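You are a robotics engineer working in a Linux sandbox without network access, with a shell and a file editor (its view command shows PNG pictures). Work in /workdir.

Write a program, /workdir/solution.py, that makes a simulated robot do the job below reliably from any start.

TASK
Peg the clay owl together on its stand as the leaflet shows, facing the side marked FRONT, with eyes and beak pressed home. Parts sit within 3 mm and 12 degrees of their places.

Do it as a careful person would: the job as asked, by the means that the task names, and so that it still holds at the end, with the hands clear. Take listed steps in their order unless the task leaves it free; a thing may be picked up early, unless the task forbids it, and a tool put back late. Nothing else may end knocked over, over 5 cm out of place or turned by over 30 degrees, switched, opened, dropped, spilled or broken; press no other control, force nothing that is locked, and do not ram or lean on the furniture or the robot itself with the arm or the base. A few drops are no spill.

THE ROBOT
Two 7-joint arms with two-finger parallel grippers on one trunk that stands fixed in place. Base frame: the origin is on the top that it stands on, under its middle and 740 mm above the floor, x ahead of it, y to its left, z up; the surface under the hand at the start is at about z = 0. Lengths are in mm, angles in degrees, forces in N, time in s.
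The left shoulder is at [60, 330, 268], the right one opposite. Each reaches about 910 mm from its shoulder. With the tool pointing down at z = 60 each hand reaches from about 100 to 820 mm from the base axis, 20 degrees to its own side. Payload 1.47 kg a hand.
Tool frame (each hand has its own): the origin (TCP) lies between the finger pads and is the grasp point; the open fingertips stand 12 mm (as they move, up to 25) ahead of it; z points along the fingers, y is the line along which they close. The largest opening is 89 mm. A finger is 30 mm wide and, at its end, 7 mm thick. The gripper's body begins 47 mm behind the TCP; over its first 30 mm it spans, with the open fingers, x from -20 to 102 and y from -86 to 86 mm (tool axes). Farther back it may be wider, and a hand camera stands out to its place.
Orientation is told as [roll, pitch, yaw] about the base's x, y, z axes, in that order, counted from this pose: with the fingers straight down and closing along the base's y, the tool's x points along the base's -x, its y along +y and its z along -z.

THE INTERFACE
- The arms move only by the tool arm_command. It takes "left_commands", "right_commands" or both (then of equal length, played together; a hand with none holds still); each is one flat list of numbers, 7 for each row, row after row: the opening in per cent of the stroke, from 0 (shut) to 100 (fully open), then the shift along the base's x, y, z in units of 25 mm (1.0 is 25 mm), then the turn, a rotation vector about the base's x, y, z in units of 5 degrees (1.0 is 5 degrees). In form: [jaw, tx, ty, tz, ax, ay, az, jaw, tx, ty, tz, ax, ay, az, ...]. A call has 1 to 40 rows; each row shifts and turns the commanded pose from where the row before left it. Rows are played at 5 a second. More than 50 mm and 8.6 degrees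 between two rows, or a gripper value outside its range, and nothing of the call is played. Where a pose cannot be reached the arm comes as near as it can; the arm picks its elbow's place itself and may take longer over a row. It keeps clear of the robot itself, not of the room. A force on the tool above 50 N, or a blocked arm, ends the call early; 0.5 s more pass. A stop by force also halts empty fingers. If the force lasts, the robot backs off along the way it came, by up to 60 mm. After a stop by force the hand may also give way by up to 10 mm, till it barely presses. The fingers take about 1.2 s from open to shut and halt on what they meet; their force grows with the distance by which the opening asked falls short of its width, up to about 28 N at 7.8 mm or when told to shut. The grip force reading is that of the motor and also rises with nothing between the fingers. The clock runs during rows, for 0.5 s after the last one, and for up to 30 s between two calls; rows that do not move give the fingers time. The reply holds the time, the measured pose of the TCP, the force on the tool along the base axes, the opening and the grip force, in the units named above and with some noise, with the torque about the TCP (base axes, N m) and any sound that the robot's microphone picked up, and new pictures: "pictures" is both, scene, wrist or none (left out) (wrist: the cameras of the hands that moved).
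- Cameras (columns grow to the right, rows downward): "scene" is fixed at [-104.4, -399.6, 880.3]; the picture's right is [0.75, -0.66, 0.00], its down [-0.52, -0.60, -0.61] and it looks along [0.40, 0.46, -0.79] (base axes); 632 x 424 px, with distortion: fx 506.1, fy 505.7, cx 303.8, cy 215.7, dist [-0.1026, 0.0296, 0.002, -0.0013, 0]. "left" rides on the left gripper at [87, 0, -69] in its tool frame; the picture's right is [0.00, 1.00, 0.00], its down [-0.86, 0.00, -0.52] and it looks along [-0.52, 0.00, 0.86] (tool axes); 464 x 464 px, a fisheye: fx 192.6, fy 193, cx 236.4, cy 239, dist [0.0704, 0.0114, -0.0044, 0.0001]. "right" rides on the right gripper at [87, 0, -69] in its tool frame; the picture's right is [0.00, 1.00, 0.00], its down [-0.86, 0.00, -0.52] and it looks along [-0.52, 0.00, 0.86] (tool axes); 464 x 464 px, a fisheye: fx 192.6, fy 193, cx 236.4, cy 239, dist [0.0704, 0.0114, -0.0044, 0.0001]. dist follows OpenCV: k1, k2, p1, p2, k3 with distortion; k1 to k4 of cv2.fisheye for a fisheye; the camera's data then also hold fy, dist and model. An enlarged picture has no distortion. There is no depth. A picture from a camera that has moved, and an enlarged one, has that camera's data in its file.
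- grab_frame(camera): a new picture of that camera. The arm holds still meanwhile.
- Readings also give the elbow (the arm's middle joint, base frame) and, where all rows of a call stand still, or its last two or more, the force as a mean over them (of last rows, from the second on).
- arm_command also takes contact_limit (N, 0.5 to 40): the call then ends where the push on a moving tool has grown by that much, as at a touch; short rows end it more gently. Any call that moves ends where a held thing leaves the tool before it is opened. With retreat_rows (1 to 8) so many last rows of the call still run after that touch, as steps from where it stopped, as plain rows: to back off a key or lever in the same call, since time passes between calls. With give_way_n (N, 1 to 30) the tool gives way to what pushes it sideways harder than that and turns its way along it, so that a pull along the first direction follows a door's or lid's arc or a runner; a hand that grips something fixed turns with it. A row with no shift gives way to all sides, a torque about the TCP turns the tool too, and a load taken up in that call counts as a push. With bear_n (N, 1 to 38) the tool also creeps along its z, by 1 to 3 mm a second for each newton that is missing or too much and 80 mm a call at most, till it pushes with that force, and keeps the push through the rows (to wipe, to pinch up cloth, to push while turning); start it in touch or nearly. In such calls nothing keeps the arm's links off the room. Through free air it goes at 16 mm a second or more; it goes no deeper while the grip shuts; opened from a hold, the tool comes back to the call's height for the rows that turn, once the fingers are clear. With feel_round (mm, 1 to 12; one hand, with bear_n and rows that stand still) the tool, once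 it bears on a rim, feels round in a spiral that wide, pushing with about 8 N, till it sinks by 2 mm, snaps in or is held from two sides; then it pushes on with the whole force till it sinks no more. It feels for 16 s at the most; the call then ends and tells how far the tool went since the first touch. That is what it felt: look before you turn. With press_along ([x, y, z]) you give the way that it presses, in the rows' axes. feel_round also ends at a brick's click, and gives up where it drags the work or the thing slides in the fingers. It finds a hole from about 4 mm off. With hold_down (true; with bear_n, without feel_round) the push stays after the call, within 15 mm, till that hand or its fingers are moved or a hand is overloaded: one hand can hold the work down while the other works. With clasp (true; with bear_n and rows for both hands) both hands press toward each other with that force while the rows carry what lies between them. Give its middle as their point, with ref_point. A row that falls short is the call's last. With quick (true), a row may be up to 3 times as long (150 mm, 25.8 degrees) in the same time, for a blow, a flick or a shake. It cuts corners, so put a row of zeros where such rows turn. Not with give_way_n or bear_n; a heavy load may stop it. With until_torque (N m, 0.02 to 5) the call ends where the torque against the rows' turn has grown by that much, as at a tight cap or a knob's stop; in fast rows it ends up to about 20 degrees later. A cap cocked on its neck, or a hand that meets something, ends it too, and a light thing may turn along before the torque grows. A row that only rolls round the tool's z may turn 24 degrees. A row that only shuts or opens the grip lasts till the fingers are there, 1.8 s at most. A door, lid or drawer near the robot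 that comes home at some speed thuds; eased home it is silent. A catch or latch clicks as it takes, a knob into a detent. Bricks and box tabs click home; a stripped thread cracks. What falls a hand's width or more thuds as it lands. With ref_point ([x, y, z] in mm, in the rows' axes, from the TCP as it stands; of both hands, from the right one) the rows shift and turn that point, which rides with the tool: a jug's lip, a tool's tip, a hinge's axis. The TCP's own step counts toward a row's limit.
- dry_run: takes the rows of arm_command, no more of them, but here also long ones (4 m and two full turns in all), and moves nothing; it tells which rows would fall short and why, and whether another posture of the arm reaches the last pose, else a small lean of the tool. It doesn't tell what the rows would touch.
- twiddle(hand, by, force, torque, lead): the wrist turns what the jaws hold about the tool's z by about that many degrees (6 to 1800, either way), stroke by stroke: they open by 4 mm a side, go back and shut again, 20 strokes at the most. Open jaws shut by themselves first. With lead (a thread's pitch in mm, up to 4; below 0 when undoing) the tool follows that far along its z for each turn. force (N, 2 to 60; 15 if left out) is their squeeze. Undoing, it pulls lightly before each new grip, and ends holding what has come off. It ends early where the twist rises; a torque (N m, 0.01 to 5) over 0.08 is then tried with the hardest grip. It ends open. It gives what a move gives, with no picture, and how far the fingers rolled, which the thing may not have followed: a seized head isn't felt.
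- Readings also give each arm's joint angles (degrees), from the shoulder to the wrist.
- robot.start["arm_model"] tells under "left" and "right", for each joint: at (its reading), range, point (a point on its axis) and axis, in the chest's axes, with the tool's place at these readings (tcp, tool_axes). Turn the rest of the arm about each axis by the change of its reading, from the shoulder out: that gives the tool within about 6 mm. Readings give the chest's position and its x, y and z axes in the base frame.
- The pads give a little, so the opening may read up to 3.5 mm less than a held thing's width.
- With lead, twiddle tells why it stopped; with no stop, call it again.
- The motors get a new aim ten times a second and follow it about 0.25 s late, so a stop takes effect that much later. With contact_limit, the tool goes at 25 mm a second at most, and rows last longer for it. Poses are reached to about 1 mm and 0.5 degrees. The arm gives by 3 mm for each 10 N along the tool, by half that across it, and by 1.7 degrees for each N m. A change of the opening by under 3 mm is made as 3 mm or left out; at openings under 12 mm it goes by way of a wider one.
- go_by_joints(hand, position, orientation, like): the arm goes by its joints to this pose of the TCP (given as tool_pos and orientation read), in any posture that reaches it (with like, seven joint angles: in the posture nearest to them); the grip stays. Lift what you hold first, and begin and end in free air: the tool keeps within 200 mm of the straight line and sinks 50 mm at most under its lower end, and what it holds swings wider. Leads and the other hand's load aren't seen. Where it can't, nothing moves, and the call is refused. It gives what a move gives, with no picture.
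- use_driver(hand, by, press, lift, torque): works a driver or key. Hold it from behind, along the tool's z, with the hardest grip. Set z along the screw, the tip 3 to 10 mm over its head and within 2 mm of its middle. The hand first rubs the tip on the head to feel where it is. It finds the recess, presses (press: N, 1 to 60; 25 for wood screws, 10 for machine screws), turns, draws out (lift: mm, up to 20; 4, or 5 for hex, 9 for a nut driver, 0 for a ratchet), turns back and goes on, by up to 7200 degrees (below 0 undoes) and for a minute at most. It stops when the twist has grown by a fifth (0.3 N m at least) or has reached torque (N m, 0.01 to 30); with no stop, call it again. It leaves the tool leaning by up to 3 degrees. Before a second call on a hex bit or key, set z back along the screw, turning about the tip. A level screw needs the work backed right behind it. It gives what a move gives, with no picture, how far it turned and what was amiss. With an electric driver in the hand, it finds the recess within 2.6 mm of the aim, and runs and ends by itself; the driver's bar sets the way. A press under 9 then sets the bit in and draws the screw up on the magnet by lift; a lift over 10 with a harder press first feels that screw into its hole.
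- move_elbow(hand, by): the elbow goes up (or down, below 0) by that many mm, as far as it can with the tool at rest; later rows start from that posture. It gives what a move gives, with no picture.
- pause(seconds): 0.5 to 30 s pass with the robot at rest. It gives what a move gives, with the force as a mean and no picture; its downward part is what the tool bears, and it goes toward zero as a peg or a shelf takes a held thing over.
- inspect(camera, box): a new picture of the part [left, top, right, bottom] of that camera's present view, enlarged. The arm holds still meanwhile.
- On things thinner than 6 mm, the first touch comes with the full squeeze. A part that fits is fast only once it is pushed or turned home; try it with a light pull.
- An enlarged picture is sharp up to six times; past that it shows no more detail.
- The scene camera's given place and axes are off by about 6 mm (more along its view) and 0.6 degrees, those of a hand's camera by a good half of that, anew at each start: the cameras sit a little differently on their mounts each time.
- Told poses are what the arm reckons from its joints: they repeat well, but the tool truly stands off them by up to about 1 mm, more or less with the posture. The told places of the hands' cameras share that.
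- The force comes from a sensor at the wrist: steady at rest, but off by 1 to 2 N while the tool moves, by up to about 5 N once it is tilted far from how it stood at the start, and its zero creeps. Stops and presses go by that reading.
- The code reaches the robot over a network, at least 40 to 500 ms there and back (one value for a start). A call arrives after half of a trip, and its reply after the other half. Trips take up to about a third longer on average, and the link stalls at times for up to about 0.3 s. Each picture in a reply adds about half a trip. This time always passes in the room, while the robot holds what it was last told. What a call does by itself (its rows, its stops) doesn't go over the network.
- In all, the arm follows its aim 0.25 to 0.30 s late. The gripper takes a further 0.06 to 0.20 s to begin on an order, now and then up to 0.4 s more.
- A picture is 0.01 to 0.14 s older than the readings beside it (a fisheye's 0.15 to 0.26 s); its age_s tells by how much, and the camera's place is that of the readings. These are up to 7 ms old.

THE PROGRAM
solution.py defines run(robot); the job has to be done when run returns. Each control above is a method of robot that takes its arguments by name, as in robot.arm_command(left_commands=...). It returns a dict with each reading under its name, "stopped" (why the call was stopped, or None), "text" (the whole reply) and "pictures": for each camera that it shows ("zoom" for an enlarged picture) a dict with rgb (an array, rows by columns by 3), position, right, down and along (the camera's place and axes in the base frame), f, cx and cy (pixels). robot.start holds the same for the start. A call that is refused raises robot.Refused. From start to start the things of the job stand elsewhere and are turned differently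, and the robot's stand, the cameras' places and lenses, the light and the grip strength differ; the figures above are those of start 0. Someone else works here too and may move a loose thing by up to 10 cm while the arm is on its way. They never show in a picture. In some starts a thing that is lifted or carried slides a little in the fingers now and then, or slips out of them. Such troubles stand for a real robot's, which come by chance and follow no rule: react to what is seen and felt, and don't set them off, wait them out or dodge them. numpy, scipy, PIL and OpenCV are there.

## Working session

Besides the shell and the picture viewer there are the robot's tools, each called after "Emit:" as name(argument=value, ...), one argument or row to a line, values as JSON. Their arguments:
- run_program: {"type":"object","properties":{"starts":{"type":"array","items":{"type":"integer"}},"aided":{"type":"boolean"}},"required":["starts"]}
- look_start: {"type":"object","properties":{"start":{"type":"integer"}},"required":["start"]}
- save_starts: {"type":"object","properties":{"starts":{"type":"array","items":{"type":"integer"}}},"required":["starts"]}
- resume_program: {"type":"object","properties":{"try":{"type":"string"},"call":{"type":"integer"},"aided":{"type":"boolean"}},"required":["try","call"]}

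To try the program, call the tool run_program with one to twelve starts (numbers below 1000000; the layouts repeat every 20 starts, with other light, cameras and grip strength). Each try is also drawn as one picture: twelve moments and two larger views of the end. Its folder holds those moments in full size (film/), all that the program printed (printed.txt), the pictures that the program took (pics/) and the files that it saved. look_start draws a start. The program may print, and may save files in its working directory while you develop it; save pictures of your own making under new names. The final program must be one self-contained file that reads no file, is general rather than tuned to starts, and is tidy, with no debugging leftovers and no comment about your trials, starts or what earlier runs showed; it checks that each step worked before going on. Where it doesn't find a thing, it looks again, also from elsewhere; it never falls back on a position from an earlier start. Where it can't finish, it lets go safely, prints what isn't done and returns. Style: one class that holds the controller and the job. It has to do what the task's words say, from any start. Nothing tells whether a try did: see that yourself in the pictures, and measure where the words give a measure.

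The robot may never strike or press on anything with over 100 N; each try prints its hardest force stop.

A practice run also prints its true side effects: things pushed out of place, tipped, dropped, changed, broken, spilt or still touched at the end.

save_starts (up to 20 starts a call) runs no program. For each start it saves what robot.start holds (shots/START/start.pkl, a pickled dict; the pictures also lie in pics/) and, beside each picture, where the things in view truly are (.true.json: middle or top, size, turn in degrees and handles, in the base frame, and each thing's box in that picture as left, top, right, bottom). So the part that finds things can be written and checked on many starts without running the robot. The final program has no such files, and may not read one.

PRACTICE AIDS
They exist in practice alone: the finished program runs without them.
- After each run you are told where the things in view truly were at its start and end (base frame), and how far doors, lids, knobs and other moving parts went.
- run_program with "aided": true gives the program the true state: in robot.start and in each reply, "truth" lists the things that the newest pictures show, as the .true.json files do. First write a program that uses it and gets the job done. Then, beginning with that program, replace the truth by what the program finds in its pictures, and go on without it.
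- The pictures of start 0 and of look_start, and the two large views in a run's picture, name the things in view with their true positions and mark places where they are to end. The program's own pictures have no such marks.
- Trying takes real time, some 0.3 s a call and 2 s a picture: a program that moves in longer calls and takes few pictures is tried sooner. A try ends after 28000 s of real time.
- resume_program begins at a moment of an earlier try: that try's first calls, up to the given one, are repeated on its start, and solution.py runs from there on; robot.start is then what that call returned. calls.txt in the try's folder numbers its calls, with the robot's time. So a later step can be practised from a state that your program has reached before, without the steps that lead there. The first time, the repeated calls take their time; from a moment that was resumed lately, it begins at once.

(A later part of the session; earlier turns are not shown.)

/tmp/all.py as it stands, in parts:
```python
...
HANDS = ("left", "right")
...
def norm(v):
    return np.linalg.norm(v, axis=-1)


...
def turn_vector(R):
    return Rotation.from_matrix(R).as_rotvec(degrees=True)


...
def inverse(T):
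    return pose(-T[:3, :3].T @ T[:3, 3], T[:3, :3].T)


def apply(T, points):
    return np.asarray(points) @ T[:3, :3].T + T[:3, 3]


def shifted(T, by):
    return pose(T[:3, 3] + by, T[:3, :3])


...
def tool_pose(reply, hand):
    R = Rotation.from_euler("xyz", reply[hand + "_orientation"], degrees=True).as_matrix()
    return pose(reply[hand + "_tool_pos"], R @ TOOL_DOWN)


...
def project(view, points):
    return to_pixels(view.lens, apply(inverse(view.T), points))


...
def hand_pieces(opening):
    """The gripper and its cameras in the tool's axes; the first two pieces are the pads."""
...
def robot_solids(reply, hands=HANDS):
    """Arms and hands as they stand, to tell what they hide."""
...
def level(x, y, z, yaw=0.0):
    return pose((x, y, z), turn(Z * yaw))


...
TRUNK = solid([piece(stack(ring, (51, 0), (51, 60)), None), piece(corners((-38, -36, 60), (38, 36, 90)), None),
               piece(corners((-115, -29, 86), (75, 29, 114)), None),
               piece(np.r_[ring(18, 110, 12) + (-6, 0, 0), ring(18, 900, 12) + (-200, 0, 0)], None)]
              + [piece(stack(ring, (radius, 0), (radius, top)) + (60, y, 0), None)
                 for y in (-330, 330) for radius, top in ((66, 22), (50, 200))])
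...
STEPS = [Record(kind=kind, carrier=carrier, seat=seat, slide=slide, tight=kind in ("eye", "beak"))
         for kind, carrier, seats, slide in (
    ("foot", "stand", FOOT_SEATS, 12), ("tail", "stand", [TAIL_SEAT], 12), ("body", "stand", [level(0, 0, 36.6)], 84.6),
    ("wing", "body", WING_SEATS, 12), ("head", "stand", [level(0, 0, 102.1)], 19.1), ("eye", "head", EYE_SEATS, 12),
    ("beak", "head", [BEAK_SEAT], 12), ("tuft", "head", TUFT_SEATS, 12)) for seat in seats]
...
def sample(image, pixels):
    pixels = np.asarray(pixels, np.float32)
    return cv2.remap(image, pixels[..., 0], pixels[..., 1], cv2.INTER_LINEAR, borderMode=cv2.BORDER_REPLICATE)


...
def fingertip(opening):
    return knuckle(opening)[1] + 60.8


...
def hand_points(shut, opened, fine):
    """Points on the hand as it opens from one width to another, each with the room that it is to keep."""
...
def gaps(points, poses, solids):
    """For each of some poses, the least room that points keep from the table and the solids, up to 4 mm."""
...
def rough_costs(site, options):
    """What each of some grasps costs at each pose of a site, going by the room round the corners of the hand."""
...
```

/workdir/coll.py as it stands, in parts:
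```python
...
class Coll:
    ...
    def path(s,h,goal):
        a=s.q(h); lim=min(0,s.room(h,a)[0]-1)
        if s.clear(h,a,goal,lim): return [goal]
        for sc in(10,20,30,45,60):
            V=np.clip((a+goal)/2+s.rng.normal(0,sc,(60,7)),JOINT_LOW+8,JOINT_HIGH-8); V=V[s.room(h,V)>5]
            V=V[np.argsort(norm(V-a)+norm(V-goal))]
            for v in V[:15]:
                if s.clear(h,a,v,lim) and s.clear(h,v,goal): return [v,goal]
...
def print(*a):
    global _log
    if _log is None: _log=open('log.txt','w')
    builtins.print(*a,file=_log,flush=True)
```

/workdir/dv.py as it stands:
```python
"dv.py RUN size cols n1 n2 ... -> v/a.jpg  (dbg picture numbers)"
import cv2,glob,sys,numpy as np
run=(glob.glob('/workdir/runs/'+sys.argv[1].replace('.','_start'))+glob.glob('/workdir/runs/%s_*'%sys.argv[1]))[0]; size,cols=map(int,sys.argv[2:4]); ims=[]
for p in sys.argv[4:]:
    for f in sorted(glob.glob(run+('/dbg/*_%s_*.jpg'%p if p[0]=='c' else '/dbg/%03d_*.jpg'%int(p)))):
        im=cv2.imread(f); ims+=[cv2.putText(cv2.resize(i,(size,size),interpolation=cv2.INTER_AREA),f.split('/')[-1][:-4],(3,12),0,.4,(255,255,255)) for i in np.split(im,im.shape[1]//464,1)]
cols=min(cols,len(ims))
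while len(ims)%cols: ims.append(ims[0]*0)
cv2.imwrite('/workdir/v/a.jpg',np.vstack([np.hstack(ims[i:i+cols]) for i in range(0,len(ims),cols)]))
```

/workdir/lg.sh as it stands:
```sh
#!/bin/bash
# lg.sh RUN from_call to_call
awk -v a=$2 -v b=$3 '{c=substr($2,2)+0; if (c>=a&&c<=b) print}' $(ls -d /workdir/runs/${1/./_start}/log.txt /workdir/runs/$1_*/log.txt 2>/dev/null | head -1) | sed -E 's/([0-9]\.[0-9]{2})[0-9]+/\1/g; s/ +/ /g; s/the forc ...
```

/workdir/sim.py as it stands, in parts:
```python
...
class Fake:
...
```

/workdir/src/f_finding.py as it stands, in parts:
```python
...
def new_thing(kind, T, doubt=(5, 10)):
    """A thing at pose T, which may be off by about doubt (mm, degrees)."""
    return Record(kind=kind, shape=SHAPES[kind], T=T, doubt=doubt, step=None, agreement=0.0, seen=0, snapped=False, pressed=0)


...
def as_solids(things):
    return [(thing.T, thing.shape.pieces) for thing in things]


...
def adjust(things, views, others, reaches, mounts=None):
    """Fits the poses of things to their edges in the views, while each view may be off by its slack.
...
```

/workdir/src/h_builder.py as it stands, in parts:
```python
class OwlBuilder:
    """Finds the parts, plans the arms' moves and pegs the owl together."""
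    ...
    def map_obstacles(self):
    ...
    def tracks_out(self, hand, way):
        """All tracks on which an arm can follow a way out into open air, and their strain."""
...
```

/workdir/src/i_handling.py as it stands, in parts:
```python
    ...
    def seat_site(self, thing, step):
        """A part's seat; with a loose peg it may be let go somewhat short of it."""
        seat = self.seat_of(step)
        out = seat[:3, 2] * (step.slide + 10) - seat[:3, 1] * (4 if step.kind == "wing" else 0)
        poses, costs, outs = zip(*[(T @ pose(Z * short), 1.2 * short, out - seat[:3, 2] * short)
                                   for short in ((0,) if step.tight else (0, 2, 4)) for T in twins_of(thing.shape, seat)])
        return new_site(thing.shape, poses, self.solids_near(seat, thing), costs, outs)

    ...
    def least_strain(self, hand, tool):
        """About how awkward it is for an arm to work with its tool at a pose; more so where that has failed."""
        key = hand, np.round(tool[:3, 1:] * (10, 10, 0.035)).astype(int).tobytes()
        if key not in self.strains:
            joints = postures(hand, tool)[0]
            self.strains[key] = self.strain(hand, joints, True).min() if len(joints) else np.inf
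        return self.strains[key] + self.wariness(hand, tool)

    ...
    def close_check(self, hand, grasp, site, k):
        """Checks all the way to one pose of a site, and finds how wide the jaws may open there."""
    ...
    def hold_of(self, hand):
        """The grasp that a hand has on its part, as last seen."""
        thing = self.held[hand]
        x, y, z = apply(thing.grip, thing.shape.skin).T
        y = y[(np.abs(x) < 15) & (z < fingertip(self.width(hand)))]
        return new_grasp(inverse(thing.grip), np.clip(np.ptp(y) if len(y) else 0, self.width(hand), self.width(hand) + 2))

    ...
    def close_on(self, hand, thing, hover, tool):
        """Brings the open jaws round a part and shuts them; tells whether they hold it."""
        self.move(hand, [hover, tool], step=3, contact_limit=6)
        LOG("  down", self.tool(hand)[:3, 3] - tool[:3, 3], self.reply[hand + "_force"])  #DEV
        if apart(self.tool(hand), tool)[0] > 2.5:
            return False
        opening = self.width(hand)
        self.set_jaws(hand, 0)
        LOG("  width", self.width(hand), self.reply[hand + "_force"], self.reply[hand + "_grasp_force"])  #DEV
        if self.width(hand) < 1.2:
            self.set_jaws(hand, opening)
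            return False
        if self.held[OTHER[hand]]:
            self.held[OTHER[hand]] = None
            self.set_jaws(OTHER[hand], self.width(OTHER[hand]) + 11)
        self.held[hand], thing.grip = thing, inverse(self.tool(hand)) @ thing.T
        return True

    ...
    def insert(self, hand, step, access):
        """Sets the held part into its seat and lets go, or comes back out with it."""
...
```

```bash
cd /workdir && ./lg.sh 014.2 0 500 150 | grep -v "examine.*None$" | grep -v -E "refit|down|width|off |push|STOP" | uniq -f2 | head -120; python3 dv.py 014.10 464 2 c473 c478
```

```text
 43 c18 fixture stand [360.11 -50.21 -0.08] [0.88, 0.56, 0.57, 0.56]
 43 c18 mounts [(array([ 0.6 , -0.05, 1.19]), array([-0.01, -0.07, 0.39])), (array([ 0.45, 4.08, -1.13]), array([ 0.12, -0.08, 0.25]))]
 52 c26 forget leaflet
 61 c30 fixture low block [ 220.88 -306.16 0.09] [0.99]
 67 c34 fixture tall block [423.45 150.16 0.08] [0.91, 0.24]
 67 c34 spots [(array([325., 28., 25.]), 'brown', 812, 4), (array([211., -91., 16.]), 'orange', 276, 3), (array([ 407., -272., 18.]), 'brown', 1589, 2
 75 c39 examine [325.03 27.82 24.83] brown 812 2 ('wing', 0.84, array([324.34, 29.24, 19.74]), 34, 0.3)
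 84 c48 examine [210.98 -91.05 15.85] orange 276 2 ('foot', 0.97, array([210.62, -88.44, 9.29]), 39, 0.8)
 90 c54 examine [ 406.82 -271.81 17.53] brown 1589 2 ('wing', 0.96, array([ 396.22, -274.94, 6.95]), 65, 0.9)
 91 c54 examine [ 406.82 -271.81 17.53] brown 1589 2 ('tail', 0.93, array([ 428.72, -254.82, 7.24]), 91, 1.2)
 92 c54 examine [ 313.36 -165.78 17.74] orange 286 2 ('foot', 0.98, array([ 310.51, -163.31, 9.53]), 38, 0.9)
 102 c58 examine [228.42 138.82 26.57] grey 2039 2 ('head', 0.98, array([227.97, 140.63, 21.02]), 0, 0.9)
 110 c60 examine [161.09 -44.4 38.96] grey 2733 2 ('body', 0.98, array([159.36, -41.84, 34.08]), 0, 1.3)
 110 c60 dots [] []
 114 c62 dots [] [0.35]
 124 c71 examine [ 205.44 -337.09 29.38] grey 430 2 ('eye', 0.95, array([ 204.79, -335.7 , 20.95]), 0, 9.8)
 132 c74 examine [ 205.44 -337.09 29.38] grey 430 3 ('eye', 0.23, array([ 177.02, -312.91, 23.69]), 122, 10.0)
 133 c74 examine [ 255.41 -372.36 21.58] grey 252 2 ('eye', 0.22, array([ 252.05, -367.68, 22.12]), 96, 10.8)
 137 c76 examine [ 255.41 -372.36 21.58] grey 252 3 ('eye', 0.17, array([ 251.14, -372.44, 23.61]), 110, 10.6)
 143 c80 examine [324.17 118.84 7.74] brown 61 2 ('tuft', 0.95, array([320.83, 119.56, 6.18]), 96, 0.0)
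 151 c84 examine [ 251.28 -330.6 10. ] brown 170 2 ('beak', 0.78, array([ 250.9 , -325.42, 26.01]), 1, 10.6)
 157 c86 examine [ 251.28 -330.6 10. ] brown 170 3 ('beak', 0.87, array([ 251.05, -325.29, 26.07]), 0, 10.7)
 162 c90 examine [ 254.75 -270.39 25.17] grey 151 2 ('eye', 0.31, array([ 245.9 , -266.8 , 21.07]), 115, 7.7)
 164 c92 examine [ 254.75 -270.39 25.17] grey 151 3 ('eye', 0.28, array([ 255. , -269.6 , 15.96]), 65, 6.9)
 179 c100 examine [ 180.29 -316.98 23.57] grey 143 2 ('eye', 0.29, array([ 176.91, -313. , 23.44]), 121, 9.8)
 182 c102 examine [ 180.29 -316.98 23.57] grey 143 3 ('eye', 0.22, array([ 186.66, -312.01, 17.49]), 62, 8.7)
 185 c104 examine [ 266.48 -309.46 19.61] grey 137 3 ('eye', 0.22, array([ 257.65, -310.02, 19.46]), 76, 9.5)
 192 c108 examine [ 209.5 -461. 10. ] grey 213 2 ('eye', 0.99, array([ 206.87, -457.9 , 7.49]), 53, -0.4)
 207 c117 spots [(array([ 256., -372., 19.]), 'grey', 251, 2), (array([ 439., -445., 4.]), 'brown', 81, 2), (array([ 256., -269., 23.]), 'grey', 145, 
 213 c121 examine [ 439.47 -445.06 4.36] brown 81 2 ('tuft', 0.96, array([ 434.36, -444.49, 6.78]), 96, 0.7)
 213 c121 ==== STEP 0 foot clock 246.2
 220 c121 PLAN foot left direct 5.0 [ 310.51 -163.31 8.81] tilts [38.0, 0.0] origin [-5. -0. 24.99] 20
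 234 c132 deliver left (2.8, array([ 0.01, -0.01, -1. ])) None
 249 c138 sought 0.64 0.64
 257 c140 no route right 206 8
 264 c140 no route right 200 263
 269 c141 sought 0.57 0.64
 276 c148 deliver left (8.4, array([-0.01, 0. , -1. ])) None
 290 c155 sought 0.56 0.13
 296 c157 no route right 201 11
 301 c157 no route right 199 241
 306 c158 sought 0.53 0.34
 313 c165 deliver left (17.9, array([-0.05, 0.01, -1. ])) None
 325 c172 sought 0.61 0.68
 332 c174 no route right 196 22
 337 c174 no route right 198 269
 342 c175 sought 0.62 0.34
 350 c182 deliver left (22.6, array([-0.04, 0.02, -1. ])) None
 361 c186 no route right 222 37
 383 c193 sought 0.69 0.62
 397 c205 deliver left (28.9, array([-0.03, 0.03, -1. ])) None
 422 c223 deliver left None None
 422 c223 lay [6]
 433 c230 forget foot
 443 c238 spots [(array([391., 296., 7.]), 'orange', 320, 2), (array([ 256., -373., 22.]), 'grey', 242, 2), (array([ 255., -271., 23.]), 'grey', 104, 
 448 c242 examine [390.93 295.59 6.82] orange 320 2 ('foot', 0.96, array([390.2 , 299.76, 9.89]), 39, 1.3)
 455 c242 PLAN foot right direct 4.9 [390.2 299.76 8.81] tilts [39.0, 0.0] origin [-5. -0. 24.99] 20
 470 c253 deliver right (2.5, array([ 0., 0., -1.])) None
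 482 c257 no route left 234 22
 511 c277 SEATED foot [ 0.07 0.25 -0.17] 0.33
 511 c277 ==== STEP 1 foot clock 546.8
 517 c277 PLAN foot left direct 23.3 [210.62 -88.44 8.68] tilts [39.0, 0.0] origin [12. 0. 27.] 18
 530 c284 sought 0.0 0.0
 531 c286 forget foot
 542 c295 spots [(array([212., -89., 8.]), 'orange', 222, 3), (array([ 257., -373., 21.]), 'grey', 295, 2), (array([ 268., -310., 21.]), 'grey', 167, 
 549 c300 examine [211.87 -89.28 8.16] orange 222 2 ('foot', 1.0, array([210.04, -88.05, 9.96]), 39, 1.4)
 554 c300 PLAN foot right direct 23.2 [210.04 -88.05 8.8 ] tilts [39.0, 0.0] origin [12. 0. 27.] 18
 561 c305 sought 0.0 0.0
 562 c307 forget foot
 571 c315 spots [(array([213., -90., 10.]), 'orange', 239, 2), (array([ 258., -373., 22.]), 'grey', 286, 2), (array([ 270., -312., 24.]), 'grey', 219,
 578 c319 examine [212.7 -89.96 10.42] orange 239 2 ('foot', 0.98, array([210.05, -88.21, 9.74]), 39, 1.2)
 583 c319 PLAN foot left direct 28.7 [210.05 -88.21 8.76] tilts [39.0, 0.0] origin [12. 0. 27.] 18
 595 c325 sought 0.0 0.0
 596 c327 forget foot
 608 c336 spots [(array([211., -88., 10.]), 'orange', 258, 2), (array([ 256., -370., 20.]), 'grey', 161, 2), (array([ 268., -308., 20.]), 'grey', 132,
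 613 c340 examine [210.89 -87.52 9.88] orange 258 2 ('foot', 0.97, array([210.06, -88.23, 9.44]), 39, 0.9)
 619 c340 PLAN foot right direct 29.2 [210.06 -88.23 8.69] tilts [39.0, 0.0] origin [12. 0. 27.] 18
 626 c344 sought 0.0 0.0
 627 c346 forget foot
 636 c354 spots [(array([209., -89., 12.]), 'orange', 308, 3), (array([ 250., -377., 10.]), 'grey', 225, 1), (array([ 249., -271., 10.]), 'grey', 132,
 641 c358 examine [208.78 -89.49 12.22] orange 308 2 ('foot', 0.98, array([210.13, -88.07, 9.28]), 38, 0.7)
 646 c358 PLAN foot left lay 30.2 [210.13 -88.07 8.73] tilts [2.0] origin [ 3.21 0. 20.32] 20
 664 c369 deliver left None None
 665 c369 lay [12]
 679 c376 forget foot
 688 c384 spots [(array([422., 326., 10.]), 'orange', 331, 2), (array([ 256., -372., 21.]), 'grey', 233, 2), (array([ 268., -308., 23.]), 'grey', 131,
 693 c388 examine [421.64 326.43 9.55] orange 331 2 ('foot', 0.92, array([420.81, 329.51, 9.89]), 39, 1.4)
 694 c388 PLAN foot left direct 11.1 [420.81 329.51 8.8 ] tilts [49.0, 10.0] origin [-9.37 0. 24.92] 18
 705 c398 deliver left None None
 705 c398 lay [11]
 715 c405 forget foot
 723 c413 spots [(array([360., 358., 16.]), 'orange', 353, 2), (array([ 256., -371., 21.]), 'grey', 223, 2), (array([ 256., -269., 22.]), 'grey', 108,
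 728 c417 examine [359.53 357.67 15.8 ] orange 353 2 ('foot', 0.96, array([360.02, 360.62, 10.1 ]), 39, 1.6)
 729 c417 PLAN foot right direct 9.6 [360.02 360.62 8.86] tilts [59.0, 20.0] origin [-10.21 0. 24.7 ] 18
 742 c427 deliver right (7.2, array([ 0.33, 0.11, -0.94])) None
 782 c450 SEATED foot [ 0.2 0.16 -0.08] 0.17
 782 c450 ==== STEP 2 tail clock 916.1
 783 c450 PLAN tail left pass 11.2 [ 428.72 -254.82 6.26] tilts [1.0, 90.0] origin [-17.2 -0. 20.77] 8
 798 c461 deliver left None ('PASS', 0.3)
 828 c477 deliver right (0.0, array([ 0. , 0.01, -1. ])) None
 864 c498 SEATED tail [ 0.32 -0.18 -0.6 ] 0.30
 864 c498 ==== STEP 3 body clock 1018.9
 864 c498 PLAN body left direct 0.8 [159.36 -41.84 33.07] tilts [30.0, 30.0] origin [-14.5 -0. 29.07] 54
```

View /workdir/v/a.jpg

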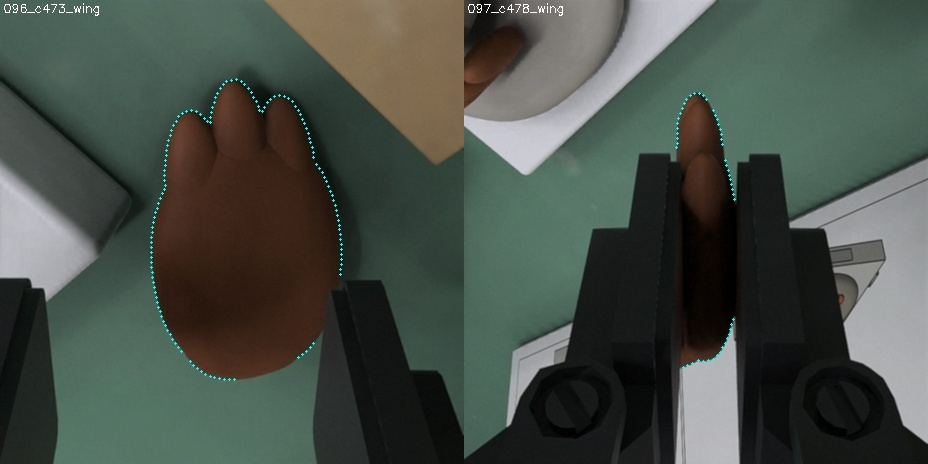

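```bash
cd /workdir && ./lg.sh 014.2 122 230 150 | grep -v "no route" | head -48; python3 dv.py 014.2 300 4 c132 c138 c141 c284 c510
```

```text
 229 c127 refit foot 1 [(1.0, 109)] [ 0.61 -0.1 0.28] 0.26
 230 c128 down [0.19 0.04 0.24] [0.3, 0.5, -0.3]
 231 c129 width 19.5 [0.2, 0.4, -0.2] 27.9
 234 c132 refit foot 1 [(0.86, 111)] [0.19 0.21 0.1 ] 0.53
 234 c132 deliver left (2.8, array([ 0.01, -0.01, -1. ])) None
 249 c138 sought 0.64 0.64
 249 c138 refit foot 2 [(0.64, 75), (0.74, 203)] [-0.31 -0.39 -0.7 ] 2.43
 249 c138 off [-0.55 -1.12 5.79] 2.34 gap 3.4
 269 c141 sought 0.57 0.64
 269 c141 refit foot 2 [(0.57, 81), (0.68, 177)] [ 0.17 -0.15 -0.13] 0.98
 269 c141 off [ 0.02 0.09 -0.17] 0.72 gap 3.6
 271 c143 STOP stopped in row 5 (left hand): LIMIT
 271 c143 push 6 [ 0.07 -0.08 9.78] 0.49 [0.1, 0.0, 0.0] 19.2
 273 c145 STOP stopped in row 5 (left hand): LIMIT
 273 c145 push 12 [ 0.07 -0.08 9.68] 0.49 [-0.3, 0.1, 0.2] 19.2
 276 c148 deliver left (8.4, array([-0.01, 0. , -1. ])) None
 290 c155 sought 0.56 0.13
 290 c155 refit foot 2 [(0.56, 69), (0.84, 234)] [-0.08 -0.23 0.44] 2.71
 291 c155 off [ 0.13 -0.14 5.97] 2.84 gap 0.9
 306 c158 sought 0.53 0.34
 306 c158 refit foot 2 [(0.53, 88), (0.85, 227)] [-0.04 0.14 0. ] 0.67
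 306 c158 off [-0.67 0.38 0.88] 0.89 gap 0.9
 308 c160 STOP stopped in row 4 (left hand): LIMIT
 308 c160 push 6 [ 0.38 -0.25 13.01] 0.64 [0.0, -0.4, 0.3] 19.2
 310 c162 STOP stopped in row 6 (left hand): LIMIT
 310 c162 push 12 [ 0.16 -0.24 13.12] 0.44 [0.1, 0.0, 0.1] 19.2
 313 c165 deliver left (17.9, array([-0.05, 0.01, -1. ])) None
 325 c172 sought 0.61 0.68
 325 c172 refit foot 2 [(0.61, 79), (0.79, 239)] [0.12 0.47 0.39] 0.93
 325 c172 off [ 0.27 -0.59 6.43] 0.91 gap 1.5
 342 c175 sought 0.62 0.34
 342 c175 refit foot 2 [(0.62, 78), (0.81, 211)] [ 0.37 -0.25 -0.05] 0.87
 343 c175 off [-0.01 0.22 0.41] 0.90 gap 1.6
 345 c177 STOP stopped in row 5 (left hand): LIMIT
 345 c177 push 6 [-0.16 0.45 13.26] 0.74 [0.5, -0.4, 0.4] 19.2
 347 c179 STOP stopped in row 7 (left hand): LIMIT
 347 c179 push 12 [-0.27 0.24 12.75] 0.83 [-0.4, 0.5, -0.1] 19.2
 350 c182 deliver left (22.6, array([-0.04, 0.02, -1. ])) None
 383 c193 sought 0.69 0.62
 383 c193 refit foot 2 [(0.69, 81), (0.77, 183)] [-0.16 -0.12 0.27] 1.85
 383 c193 off [ 0.24 -0.95 6.92] 2.13 gap 2.0
 390 c198 refit foot 3 [(0.89, 184), (0.71, 263)] [ 0.14 -0.11 0.03] 0.38
 390 c198 off [-0.39 0.18 0.04] 0.28 gap 1.8
 392 c200 STOP stopped in row 4 (left hand): LIMIT
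 392 c200 push 6 [ 0.42 -0.64 11.53] 0.42 [-0.3, 0.4, -0.3] 19.2
 394 c202 STOP stopped in row 5 (left hand): LIMIT
 394 c202 push 12 [ 0.4 -0.1 11.49] 0.59 [-0.1, 0.5, -0.2] 19.2
 397 c205 deliver left (28.9, array([-0.03, 0.03, -1. ])) None
```

View /workdir/v/a.jpg

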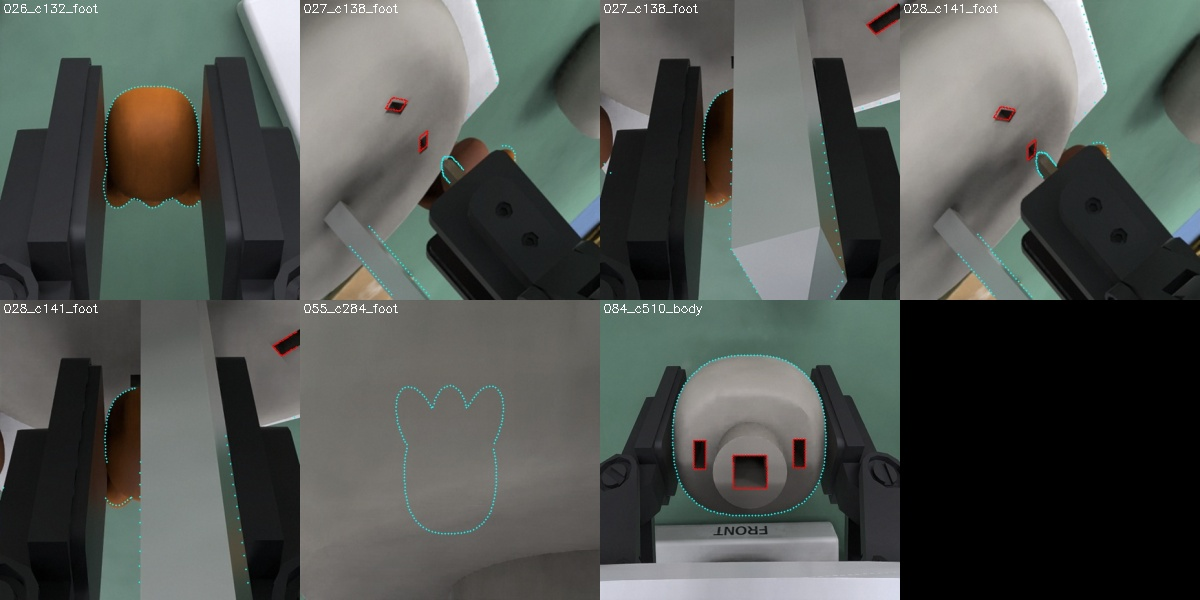

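```bash
cd /workdir && cat > rv.py <<'EOF'
"load saved views of a run: views,things,known = load('014.3','c183')"
from sim import *
def rundir(r): return (glob.glob('/workdir/runs/'+r.replace('.','_start'))+glob.glob('/workdir/runs/%s_*'%r))[0]
def files(r,p='*'): return sorted(glob.glob(rundir(r)+'/dbg/*_%s_*.pkl'%p if p[0]=='c' else rundir(r)+'/dbg/%s.pkl'%p))
def loadf(f):
    d=pickle.load(open(f,'rb'))
    V=[Record(rgb=np.float32(cv2.imdecode(v['rgb'],1))/.7,T=v['T'],lens=v['lens'],hand=v['hand'],slack=v['slack'],reply=v['reply'],shown=None,robot=robot_solids(v['reply'])+[(np.eye(4),TRUNK.pieces)]) for v in d['views']]
    return V,[new_thing(*t) for t in d['things']],[new_thing(*t) for t in d['known']]
def load(r,p,k=0): return loadf(files(r,p)[k])
def state(r,k='_end'):
    st=pickle.load(open(rundir(r)+'/state%s.pkl'%k,'rb')); n=int(rundir(r).split('start')[-1])%20
    b=OwlBuilder(Fake(n))
    for k,v in st.items(): setattr(b,k,v)
    b.robot.r=dict(st['reply'],stopped=None); b.things=[]
    for kind,T,step,ag in st['things']:
        t=new_thing(kind,T); t.step=None if step is None else STEPS[step]; t.agreement=ag; t.snapped=True; b.things.append(t)
    b.map_obstacles()
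    return b
def wire(im,v,solids,col=(0,255,0)):
    for T,ps in solids:
        for p in ps:
            u=project(v,apply(T,p.points))
            cv2.polylines(im,[(cv2.convexHull(u.astype(np.float32))*16).astype(np.int32)],True,col,1,cv2.LINE_AA,4)
    return im
def img(v,g=1.1): return np.clip(v.rgb*g,0,255).astype(np.uint8)
def save(ims,cols=3,size=464):
    ims=[cv2.resize(i,(size,size),interpolation=cv2.INTER_AREA) for i in ims]; cols=min(cols,len(ims))
    while len(ims)%cols: ims.append(ims[0]*0)
    cv2.imwrite('/workdir/v/a.jpg',np.vstack([np.hstack(ims[i:i+cols]) for i in range(0,len(ims),cols)])[...,::-1])
EOF
cat > /tmp/a.py <<'EOF'
import sys;sys.path.insert(0,'/workdir')
from rv import *
ims=[]
for r,c in(('014.3','c178'),('014.3','c183'),('014.3','c154'),('014.3','c117'),('014.2','c132'),('014.10','c444')):
    V,T,K=load(r,c); v=V[0]
    im=wire(img(v,1.8),v,[(tool_pose(v.reply,v.hand),hand_pieces(v.reply[v.hand+'_width'])[:2])]); wire(im,v,as_solids(T),(255,255,0)); ims.append(im)
save(ims)
EOF
python3 /tmp/a.py
```

```text
(no output)
```

View /workdir/v/a.jpg

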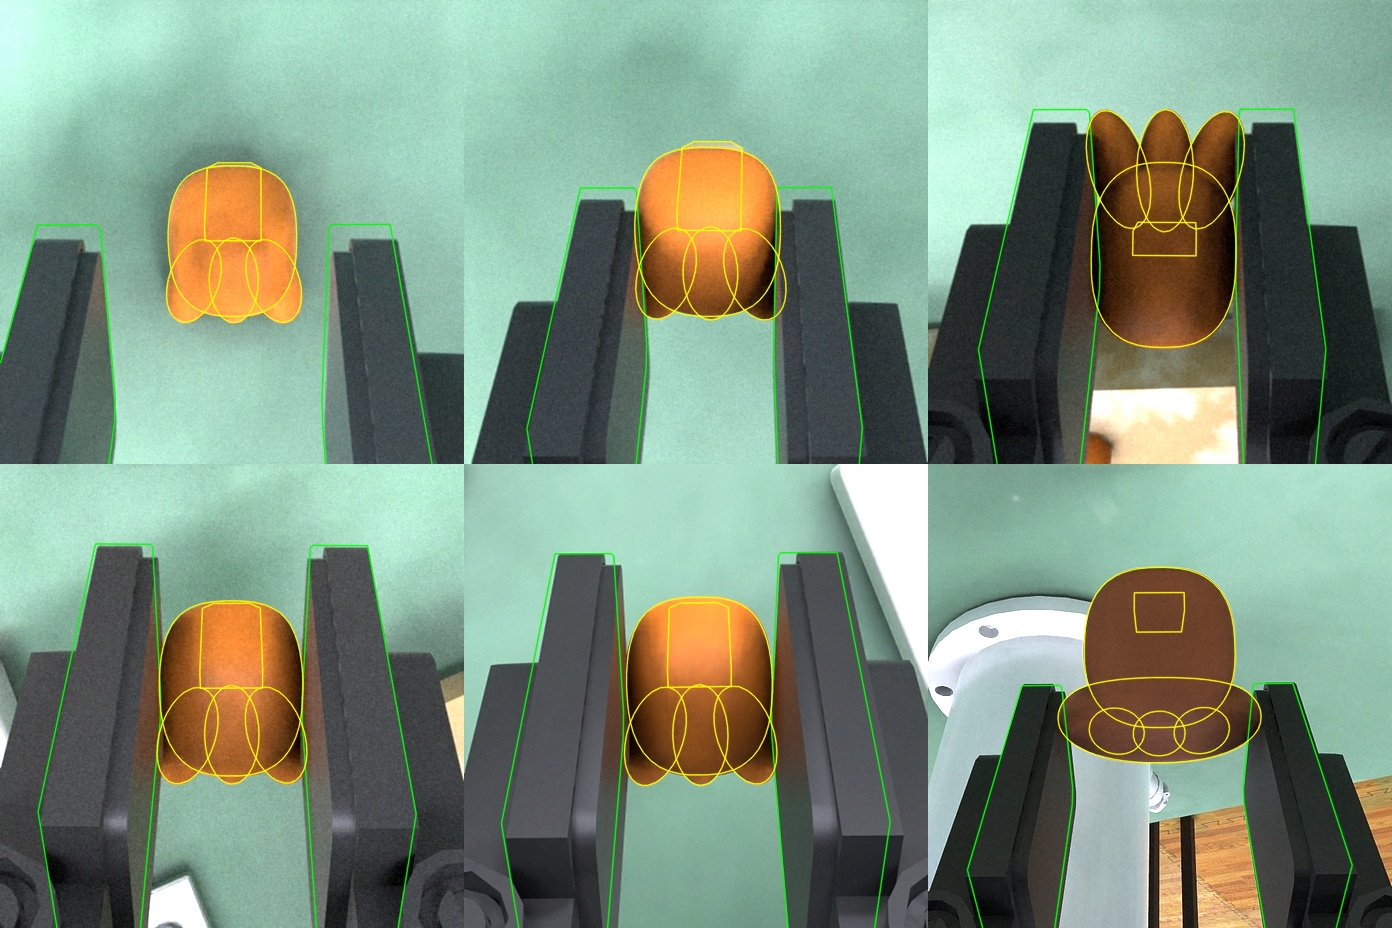

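```bash
cd /workdir && cat > t19.py <<'EOF'
"mounts by BA with the stand at truth; then finger edges"
from rv import *
ST={**{k:(360,50) for k in(0,4,6,7,8,9,13,15,18)},1:(360,0),2:(360,-50),16:(360,-50),3:(310,0),10:(310,0),11:(310,0),5:(310,100),14:(310,100),12:(360,100),17:(260,50),19:(310,-50)}
if __name__=='__main__':
  out={}
  for r in('014.0','014.2','014.3','014.5','014.10','014.11','011.1'):
    n=int(r.split('.')[1]); V=[]
    for f in files(r):
        v,T,K=loadf(f)
        if any(t.kind=='stand' for t in T):
            for x in v:
                x.robot=x.robot+as_solids(k for k in K if k.kind!='stand' and k.shape.grips); x.slack=(.6,.06)
            V+=v
    V=V[:50]
    st=new_thing('stand',level(*ST[n],0),(.001,.001)); M={h:np.eye(4) for h in HANDS}
    adjust([st],V,[],(4,3,2,1,1,.7),M); out[r]=M
    print(r,len(V),round(st.agreement,2),[(h,sum(v.hand==h for v in V),m[:3,3],turn_vector(m[:3,:3]),'at tips',apply(m,(0,0,120))-(0,0,120)) for h,m in M.items()],flush=True)
  pickle.dump(out,open('mounts2.pkl','wb'))
EOF
time python3 t19.py | sed 's/array//g; s/  */ /g'
```

```text
014.0 43 0.76 [('left', 22, ([0.12, 0.36, 1.61]), ([0.07, 0.03, 0.06]), 'at tips', ([0.18, 0.21, 1.61])), ('right', 21, ([-0.25, -0. , 0.37]), ([-0.15, 0.03, -0.04]), 'at tips', ([-0.19, 0.32, 0.37]))]
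014.2 50 0.82 [('left', 26, ([-1.15, 0.47, 1.09]), ([0.11, 0.37, 0.07]), 'at tips', ([-0.38, 0.23, 1.09])), ('right', 24, ([-0.26, -0.13, -0.14]), ([-0.13, 0.07, -0.14]), 'at tips', ([-0.11, 0.14, -0.14]))]
014.3 14 0.66 [('left', 7, ([-0.91, -0.33, 2.41]), ([-0.1 , 0.52, -0.25]), 'at tips', ([ 0.18, -0.12, 2.41])), ('right', 7, ([-1.02, -1.55, 2.21]), ([-0.38, 0.14, 0.19]), 'at tips', ([-0.73, -0.75, 2.21]))]
014.5 50 0.78 [('left', 24, ([ 0.02, 0.02, -1.61]), ([-0.04, 0.01, -0.19]), 'at tips', ([ 0.04, 0.1 , -1.61])), ('right', 26, ([0.1 , 0.11, 0.88]), ([ 0.02, -0.05, -0.13]), 'at tips', ([0.01, 0.06, 0.88]))]
014.10 35 0.72 [('left', 16, ([-0.39, 0.19, -1.38]), ([-0.11, 0.23, -0.34]), 'at tips', ([ 0.1 , 0.43, -1.38])), ('right', 19, ([-0.08, 1.54, 1. ]), ([ 0.41, -0.1 , -0.09]), 'at tips', ([-0.3 , 0.68, 1. ]))]
014.11 35 0.86 [('left', 17, ([ 0.12, -0.23, -1.24]), ([-0.03, 0.05, 0.15]), 'at tips', ([ 0.23, -0.16, -1.24])), ('right', 18, ([0.25, 0.56, 1.27]), ([0.24, 0.04, 0.05]), 'at tips', ([0.33, 0.06, 1.27]))]
011.1 50 0.75 [('left', 25, ([ 0.35, -0.94, -1.44]), ([-0.07, -0.13, 0.18]), 'at tips', ([ 0.08, -0.79, -1.44])), ('right', 25, ([-0.12, 1.17, -1.04]), ([ 0.23, -0.09, 0.06]), 'at tips', ([-0.3 , 0.68, -1.04]))]
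real	0m16.660s
user	0m16.163s
sys	0m0.357s
```

```bash
cd /workdir && cat > /tmp/a.py <<'EOF'
import sys;sys.path.insert(0,'/workdir')
from rv import *
M=pickle.load(open('mounts2.pkl','rb'))
ims=[]
def ortho(v,side,x=15.2):
    w=v.reply[v.hand+'_width']
    yy,zz=np.meshgrid(np.linspace(-6,18,480),np.linspace(6,-18,480))
    P=np.dstack([0*yy+x,side*(w/2+yy),fingertip(w)+zz])
    im=np.clip(sample(v.rgb,project(v,apply(tool_pose(v.reply,v.hand),P)))*1.7,0,255).astype(np.uint8)
    for k in range(0,480,40): im[k,::4]=im[::4,k]=(255,0,0) if k==120 else (255,255,0)
    return im
for r,c in(('014.2','c505'),('014.2','c127'),('014.10','c439'),('014.3','c178')):
    V,T,K=load(r,c); v=V[0]; v.T=v.T@M[r][v.hand]
    ims+=[ortho(v,1),ortho(v,-1)]; print(v.reply[v.hand+'_width'])
save(ims,4,360)
EOF
python3 /tmp/a.py
```

```text
58.8
25.2
40.0
25.7
```

View /workdir/v/a.jpg

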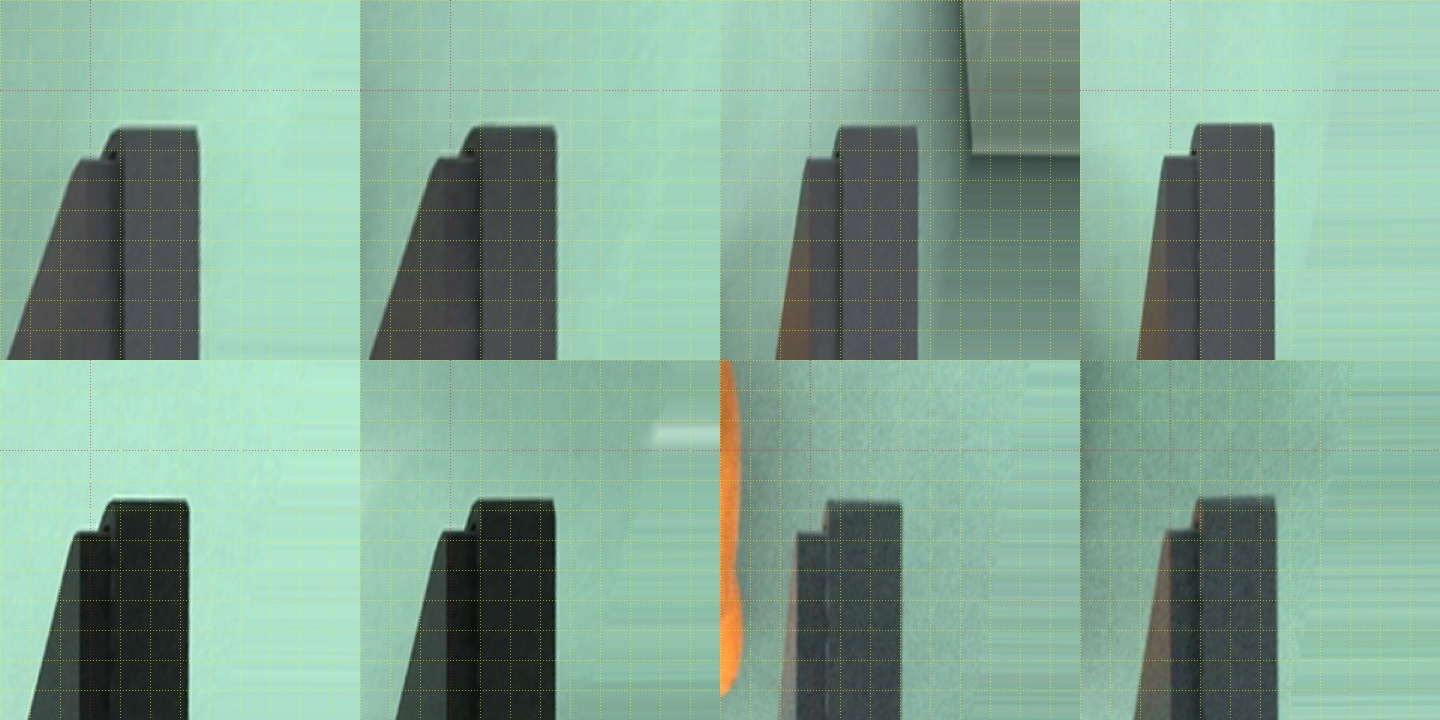

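```bash
cd /workdir && sed -i 's/for f in files(r):/for f in files(r)[1:]:/' t19.py && python3 t19.py | sed 's/array//g; s/  */ /g'; python3 dv.py 014.3 340 4 1
```

```text
014.0 35 0.89 [('left', 18, ([ 0.08, -0.08, -0.01]), ([-0.01, -0.05, 0.02]), 'at tips', ([-0.04, -0.05, -0.01])), ('right', 17, ([ 0.21, -0.55, 0.43]), ([-0.16, -0.04, -0.02]), 'at tips', ([ 0.12, -0.22, 0.43]))]
014.2 43 0.83 [('left', 22, ([-1.3 , 0.56, 1.07]), ([ 0.13, 0.4 , -0.1 ]), 'at tips', ([-0.45, 0.29, 1.07])), ('right', 21, ([-0.33, -0.63, 0.09]), ([-0.1 , 0.08, -0.15]), 'at tips', ([-0.16, -0.42, 0.09]))]
014.3 6 0.89 [('left', 3, ([-0.65, -0.69, -0.27]), ([-0.06, 0.26, -0.01]), 'at tips', ([-0.11, -0.56, -0.27])), ('right', 3, ([-0.9 , -1.13, 0.7 ]), ([-0.35, -0.06, -0.18]), 'at tips', ([-1.03, -0.39, 0.69]))]
014.5 50 0.91 [('left', 26, ([ 0.18, 0.07, -0.49]), ([ 0.08, -0.04, -0.06]), 'at tips', ([ 0.09, -0.09, -0.49])), ('right', 24, ([ 0. , -0.3 , 0.69]), ([-0. , -0.09, -0.08]), 'at tips', ([-0.18, -0.3 , 0.69]))]
014.10 27 0.89 [('left', 12, ([-0.19, 0.01, 0.43]), ([ 0.01, -0.08, -0.02]), 'at tips', ([-0.36, -0.02, 0.43])), ('right', 15, ([0.01, 1.02, 0.72]), ([ 0.37, -0.19, -0.02]), 'at tips', ([-0.38, 0.25, 0.71]))]
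014.11 27 0.86 [('left', 13, ([ 0.16, -0.07, 0.1 ]), ([ 0.01, -0.07, 0.14]), 'at tips', ([ 0. , -0.1, 0.1])), ('right', 14, ([0.24, 0.57, 0.65]), ([0.18, 0.02, 0.16]), 'at tips', ([0.27, 0.19, 0.65]))]
011.1 44 0.87 [('left', 22, ([ 0.31, -1.24, 0.87]), ([-0.13, -0.11, 0.14]), 'at tips', ([ 0.08, -0.96, 0.87])), ('right', 22, ([-0.35, 0.79, 0.25]), ([ 0.11, -0.04, 0.07]), 'at tips', ([-0.44, 0.56, 0.25]))]
```

View /workdir/v/a.jpg

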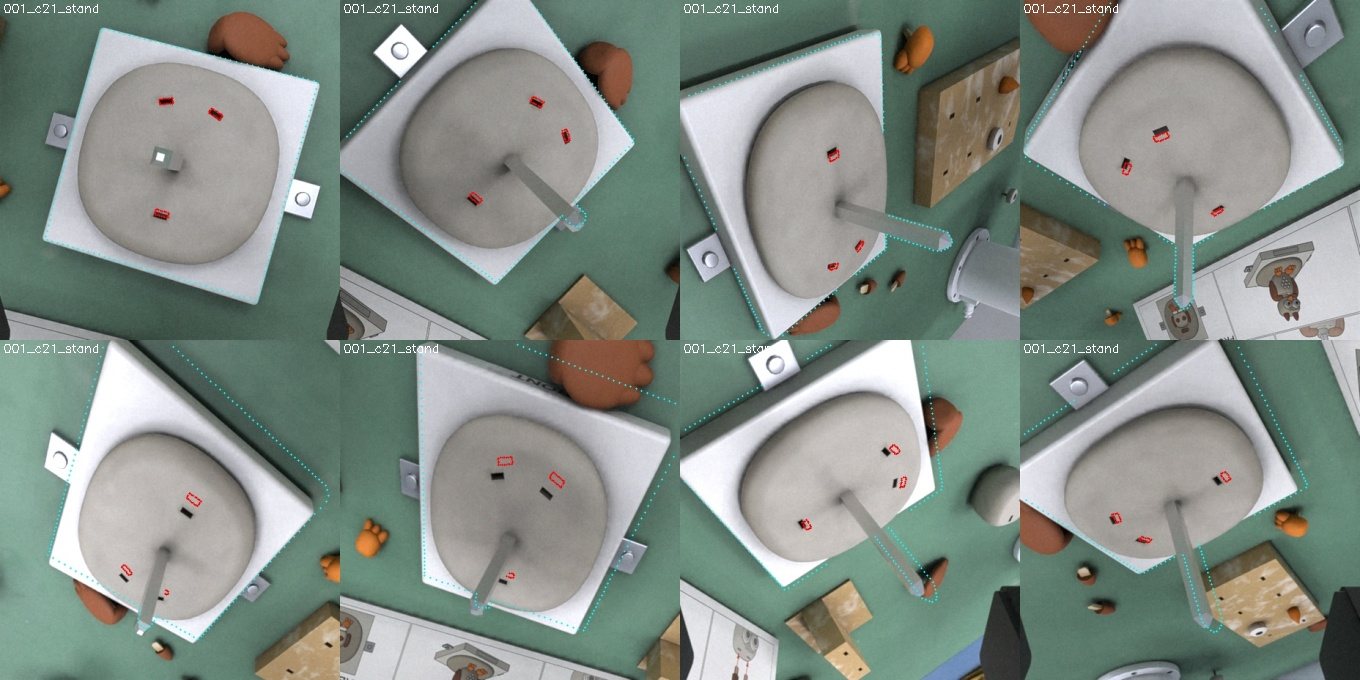

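```bash
cd /workdir && cat > /tmp/a.py <<'EOF'
import sys;sys.path.insert(0,'/workdir')
from rv import *
M=pickle.load(open('mounts2.pkl','rb'))
def edge(v,side):
    w=v.reply[v.hand+'_width']; T=tool_pose(v.reply,v.hand); o=[]
    for ys,zs,ax in((np.linspace(4.5,10,56),np.linspace(-12,-6,10),0),(np.linspace(3.5,5.5,10),np.linspace(-6.5,1,76),1)):
        yy,zz=np.meshgrid(ys,zs); px=project(v,apply(T,np.dstack([0*yy+15.2,side*(w/2+yy),fingertip(w)+zz])))
        if px.min()<0 or px.max()>v.rgb.shape[0]: return [np.nan]*2
        p=sample(v.rgb,px)[...,1].mean(ax); g=np.gradient(p); i=g.argmax(); g=np.maximum(g-g[i]*.6,0); o.append((g*(zs if ax else ys)).sum()/g.sum())
    return o
for r in M:
    R={h:[] for h in HANDS}
    for f in files(r):
        if 'examine' in f: continue
        V,T,K=loadf(f)
        if len(V)==1 and V[0].reply[V[0].hand+'_grasp_force']<10 and 'push' not in f:
            v=V[0]; v.T=v.T@M[r][v.hand]; R[v.hand].append([v.reply[v.hand+'_width']]+edge(v,1)+edge(v,-1))
    for h in HANDS:
        if R[h]: print(r,h,' | '.join('%.0f: %.2f %.2f %.2f %.2f'%tuple(x) for x in R[h][:5]))
EOF
python3 /tmp/a.py
```

```text
014.0 left 26: nan nan nan nan | 38: nan nan nan nan | 40: nan nan 7.35 -1.91 | 26: nan nan nan nan | 26: nan nan nan nan
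014.0 right 25: nan nan nan nan | 24: nan nan nan nan | 59: 7.26 -2.17 7.11 -2.30 | 40: nan nan 6.75 -2.48 | 61: nan nan nan nan
014.2 left 25: nan nan nan nan | 22: nan nan nan nan | 22: nan nan nan nan | 26: nan nan nan nan | 22: 7.15 -2.37 6.90 -2.45
014.2 right 25: 7.10 -2.00 7.16 -2.00 | 22: nan nan nan nan | 22: nan nan nan nan | 22: nan nan nan nan
014.3 left 24: 7.33 -1.51 nan nan
014.3 right 25: 6.12 -3.91 7.72 -4.03 | 26: 6.04 -4.15 nan nan
014.5 left 59: 7.56 -1.74 7.10 -1.61 | 40: 7.24 -1.57 7.28 -1.45 | 40: nan nan 7.44 -2.01 | 26: nan nan nan nan | 13: nan nan nan nan
014.5 right 26: nan nan nan nan | 13: 6.82 -1.93 7.30 -1.84 | 13: 6.80 -2.18 7.25 -2.11 | 59: 6.96 -2.01 7.50 -1.73 | 61: nan nan nan nan
014.10 left 13: 6.95 -1.21 7.35 -1.32 | 25: nan nan nan nan | 24: 7.14 -2.14 7.23 -2.14 | 22: nan nan nan nan | 59: 6.89 -1.79 7.02 -1.09
014.10 right 38: nan nan nan nan | 40: 6.74 -2.72 7.36 -2.62
014.11 left 60: 7.20 -2.20 6.82 -2.19 | 28: 7.25 -2.11 7.04 -2.00
014.11 right 26: nan nan nan nan | 25: nan nan nan nan | 22: nan nan nan nan | 13: 7.13 -1.67 7.22 -1.65
011.1 left 25: nan nan 7.24 -2.21 | 25: 7.27 -2.38 6.85 -2.40 | 13: 7.22 -2.35 6.92 -2.29 | 13: 7.04 -2.17 7.10 -2.17 | 59: 6.89 -1.97 7.52 -2.04
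011.1 right 25: nan nan 7.66 -1.60 | 28: 6.55 -1.84 7.54 -1.80 | 61: nan nan nan nan | 26: nan nan 7.68 -1.54 | 26: 6.64 -1.88 7.43 -1.91
```

```bash
cd /workdir && cat >> rv.py <<'EOF'
def holding(r,k,c,hand):
    "builder as it was after the in-hand refit at call c"
    b=state(r,k); V,T,K=load(r,c); b.reply=V[-1].reply; b.robot.r=dict(b.reply,stopped=None)
    t=[x for x in b.things if x.kind==T[0].kind and x.step is None]
    t=max(t,key=lambda x:min(norm(x.T[:3,3]-y.T[:3,3]) for y in K)); t.T=T[0].T; t.grip=inverse(b.tool(hand))@t.T; b.held[hand]=t; b.jaws[hand]=0; b.map_obstacles()
    return b,t
EOF
cat > /tmp/a.py <<'EOF'
import sys;sys.path.insert(0,'/workdir')
from rv import *
for k,c in((3,'c510'),(1,'c398')):
    b,t=holding('014.2',k,c,'left'); g=b.hold_of('left'); site=b.seat_site(t,STEPS[k]); print(g.width,rough_costs(site,[g]))
    for i in range(3):
        tool=site.poses[i]@g.tool; w=g.width
        passage=[shifted(tool, site.outs[i]*s) for s in (0,.1,.25,.45,.7,1)]
        print(b.least_strain('left',tool),gaps(hand_points(w,w+5,True),passage,site.solids),gaps(hand_points(w+5,w+5,True),passage,[(site.poses[i],t.shape.pieces)]))
        a=b.close_check('left',g,site,i); print(a and (a.cost,a.way[2][:3,3]-a.way[0][:3,3],b.tracks_out('left',a.way)[1]))
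EOF
python3 /tmp/a.py
```

```text
54 [array([0. , 2.4, 4.8])]
0.012010595348203253 [4. 4. 4. 4. 4. 4.] [0.68 1.45 1.97 4.   4.   4.  ]
None
0.012010595348203253 [4. 4. 4. 4. 4. 4.] [0.68 1.41 1.96 4.   4.   4.  ]
None
0.019306552077101018 [4. 4. 4. 4. 4. 4.] [0.68 1.41 1.95 4.   4.   4.  ]
None
18 [array([ inf,  inf, 5.92])]
0.031238544456267673 [-2.11 -0.35  0.96  3.57  4.    4.  ] [2.18 2.29 2.35 3.17 4.   4.  ]
None
0.031238544456267673 [-0.51  0.24  1.57  4.    4.    4.  ] [2.18 2.27 2.35 2.94 4.   4.  ]
None
0.031238544456267673 [0.24 1.1  2.57 4.   4.   4.  ] [2.18 2.23 2.31 2.74 4.   4.  ]
None
```

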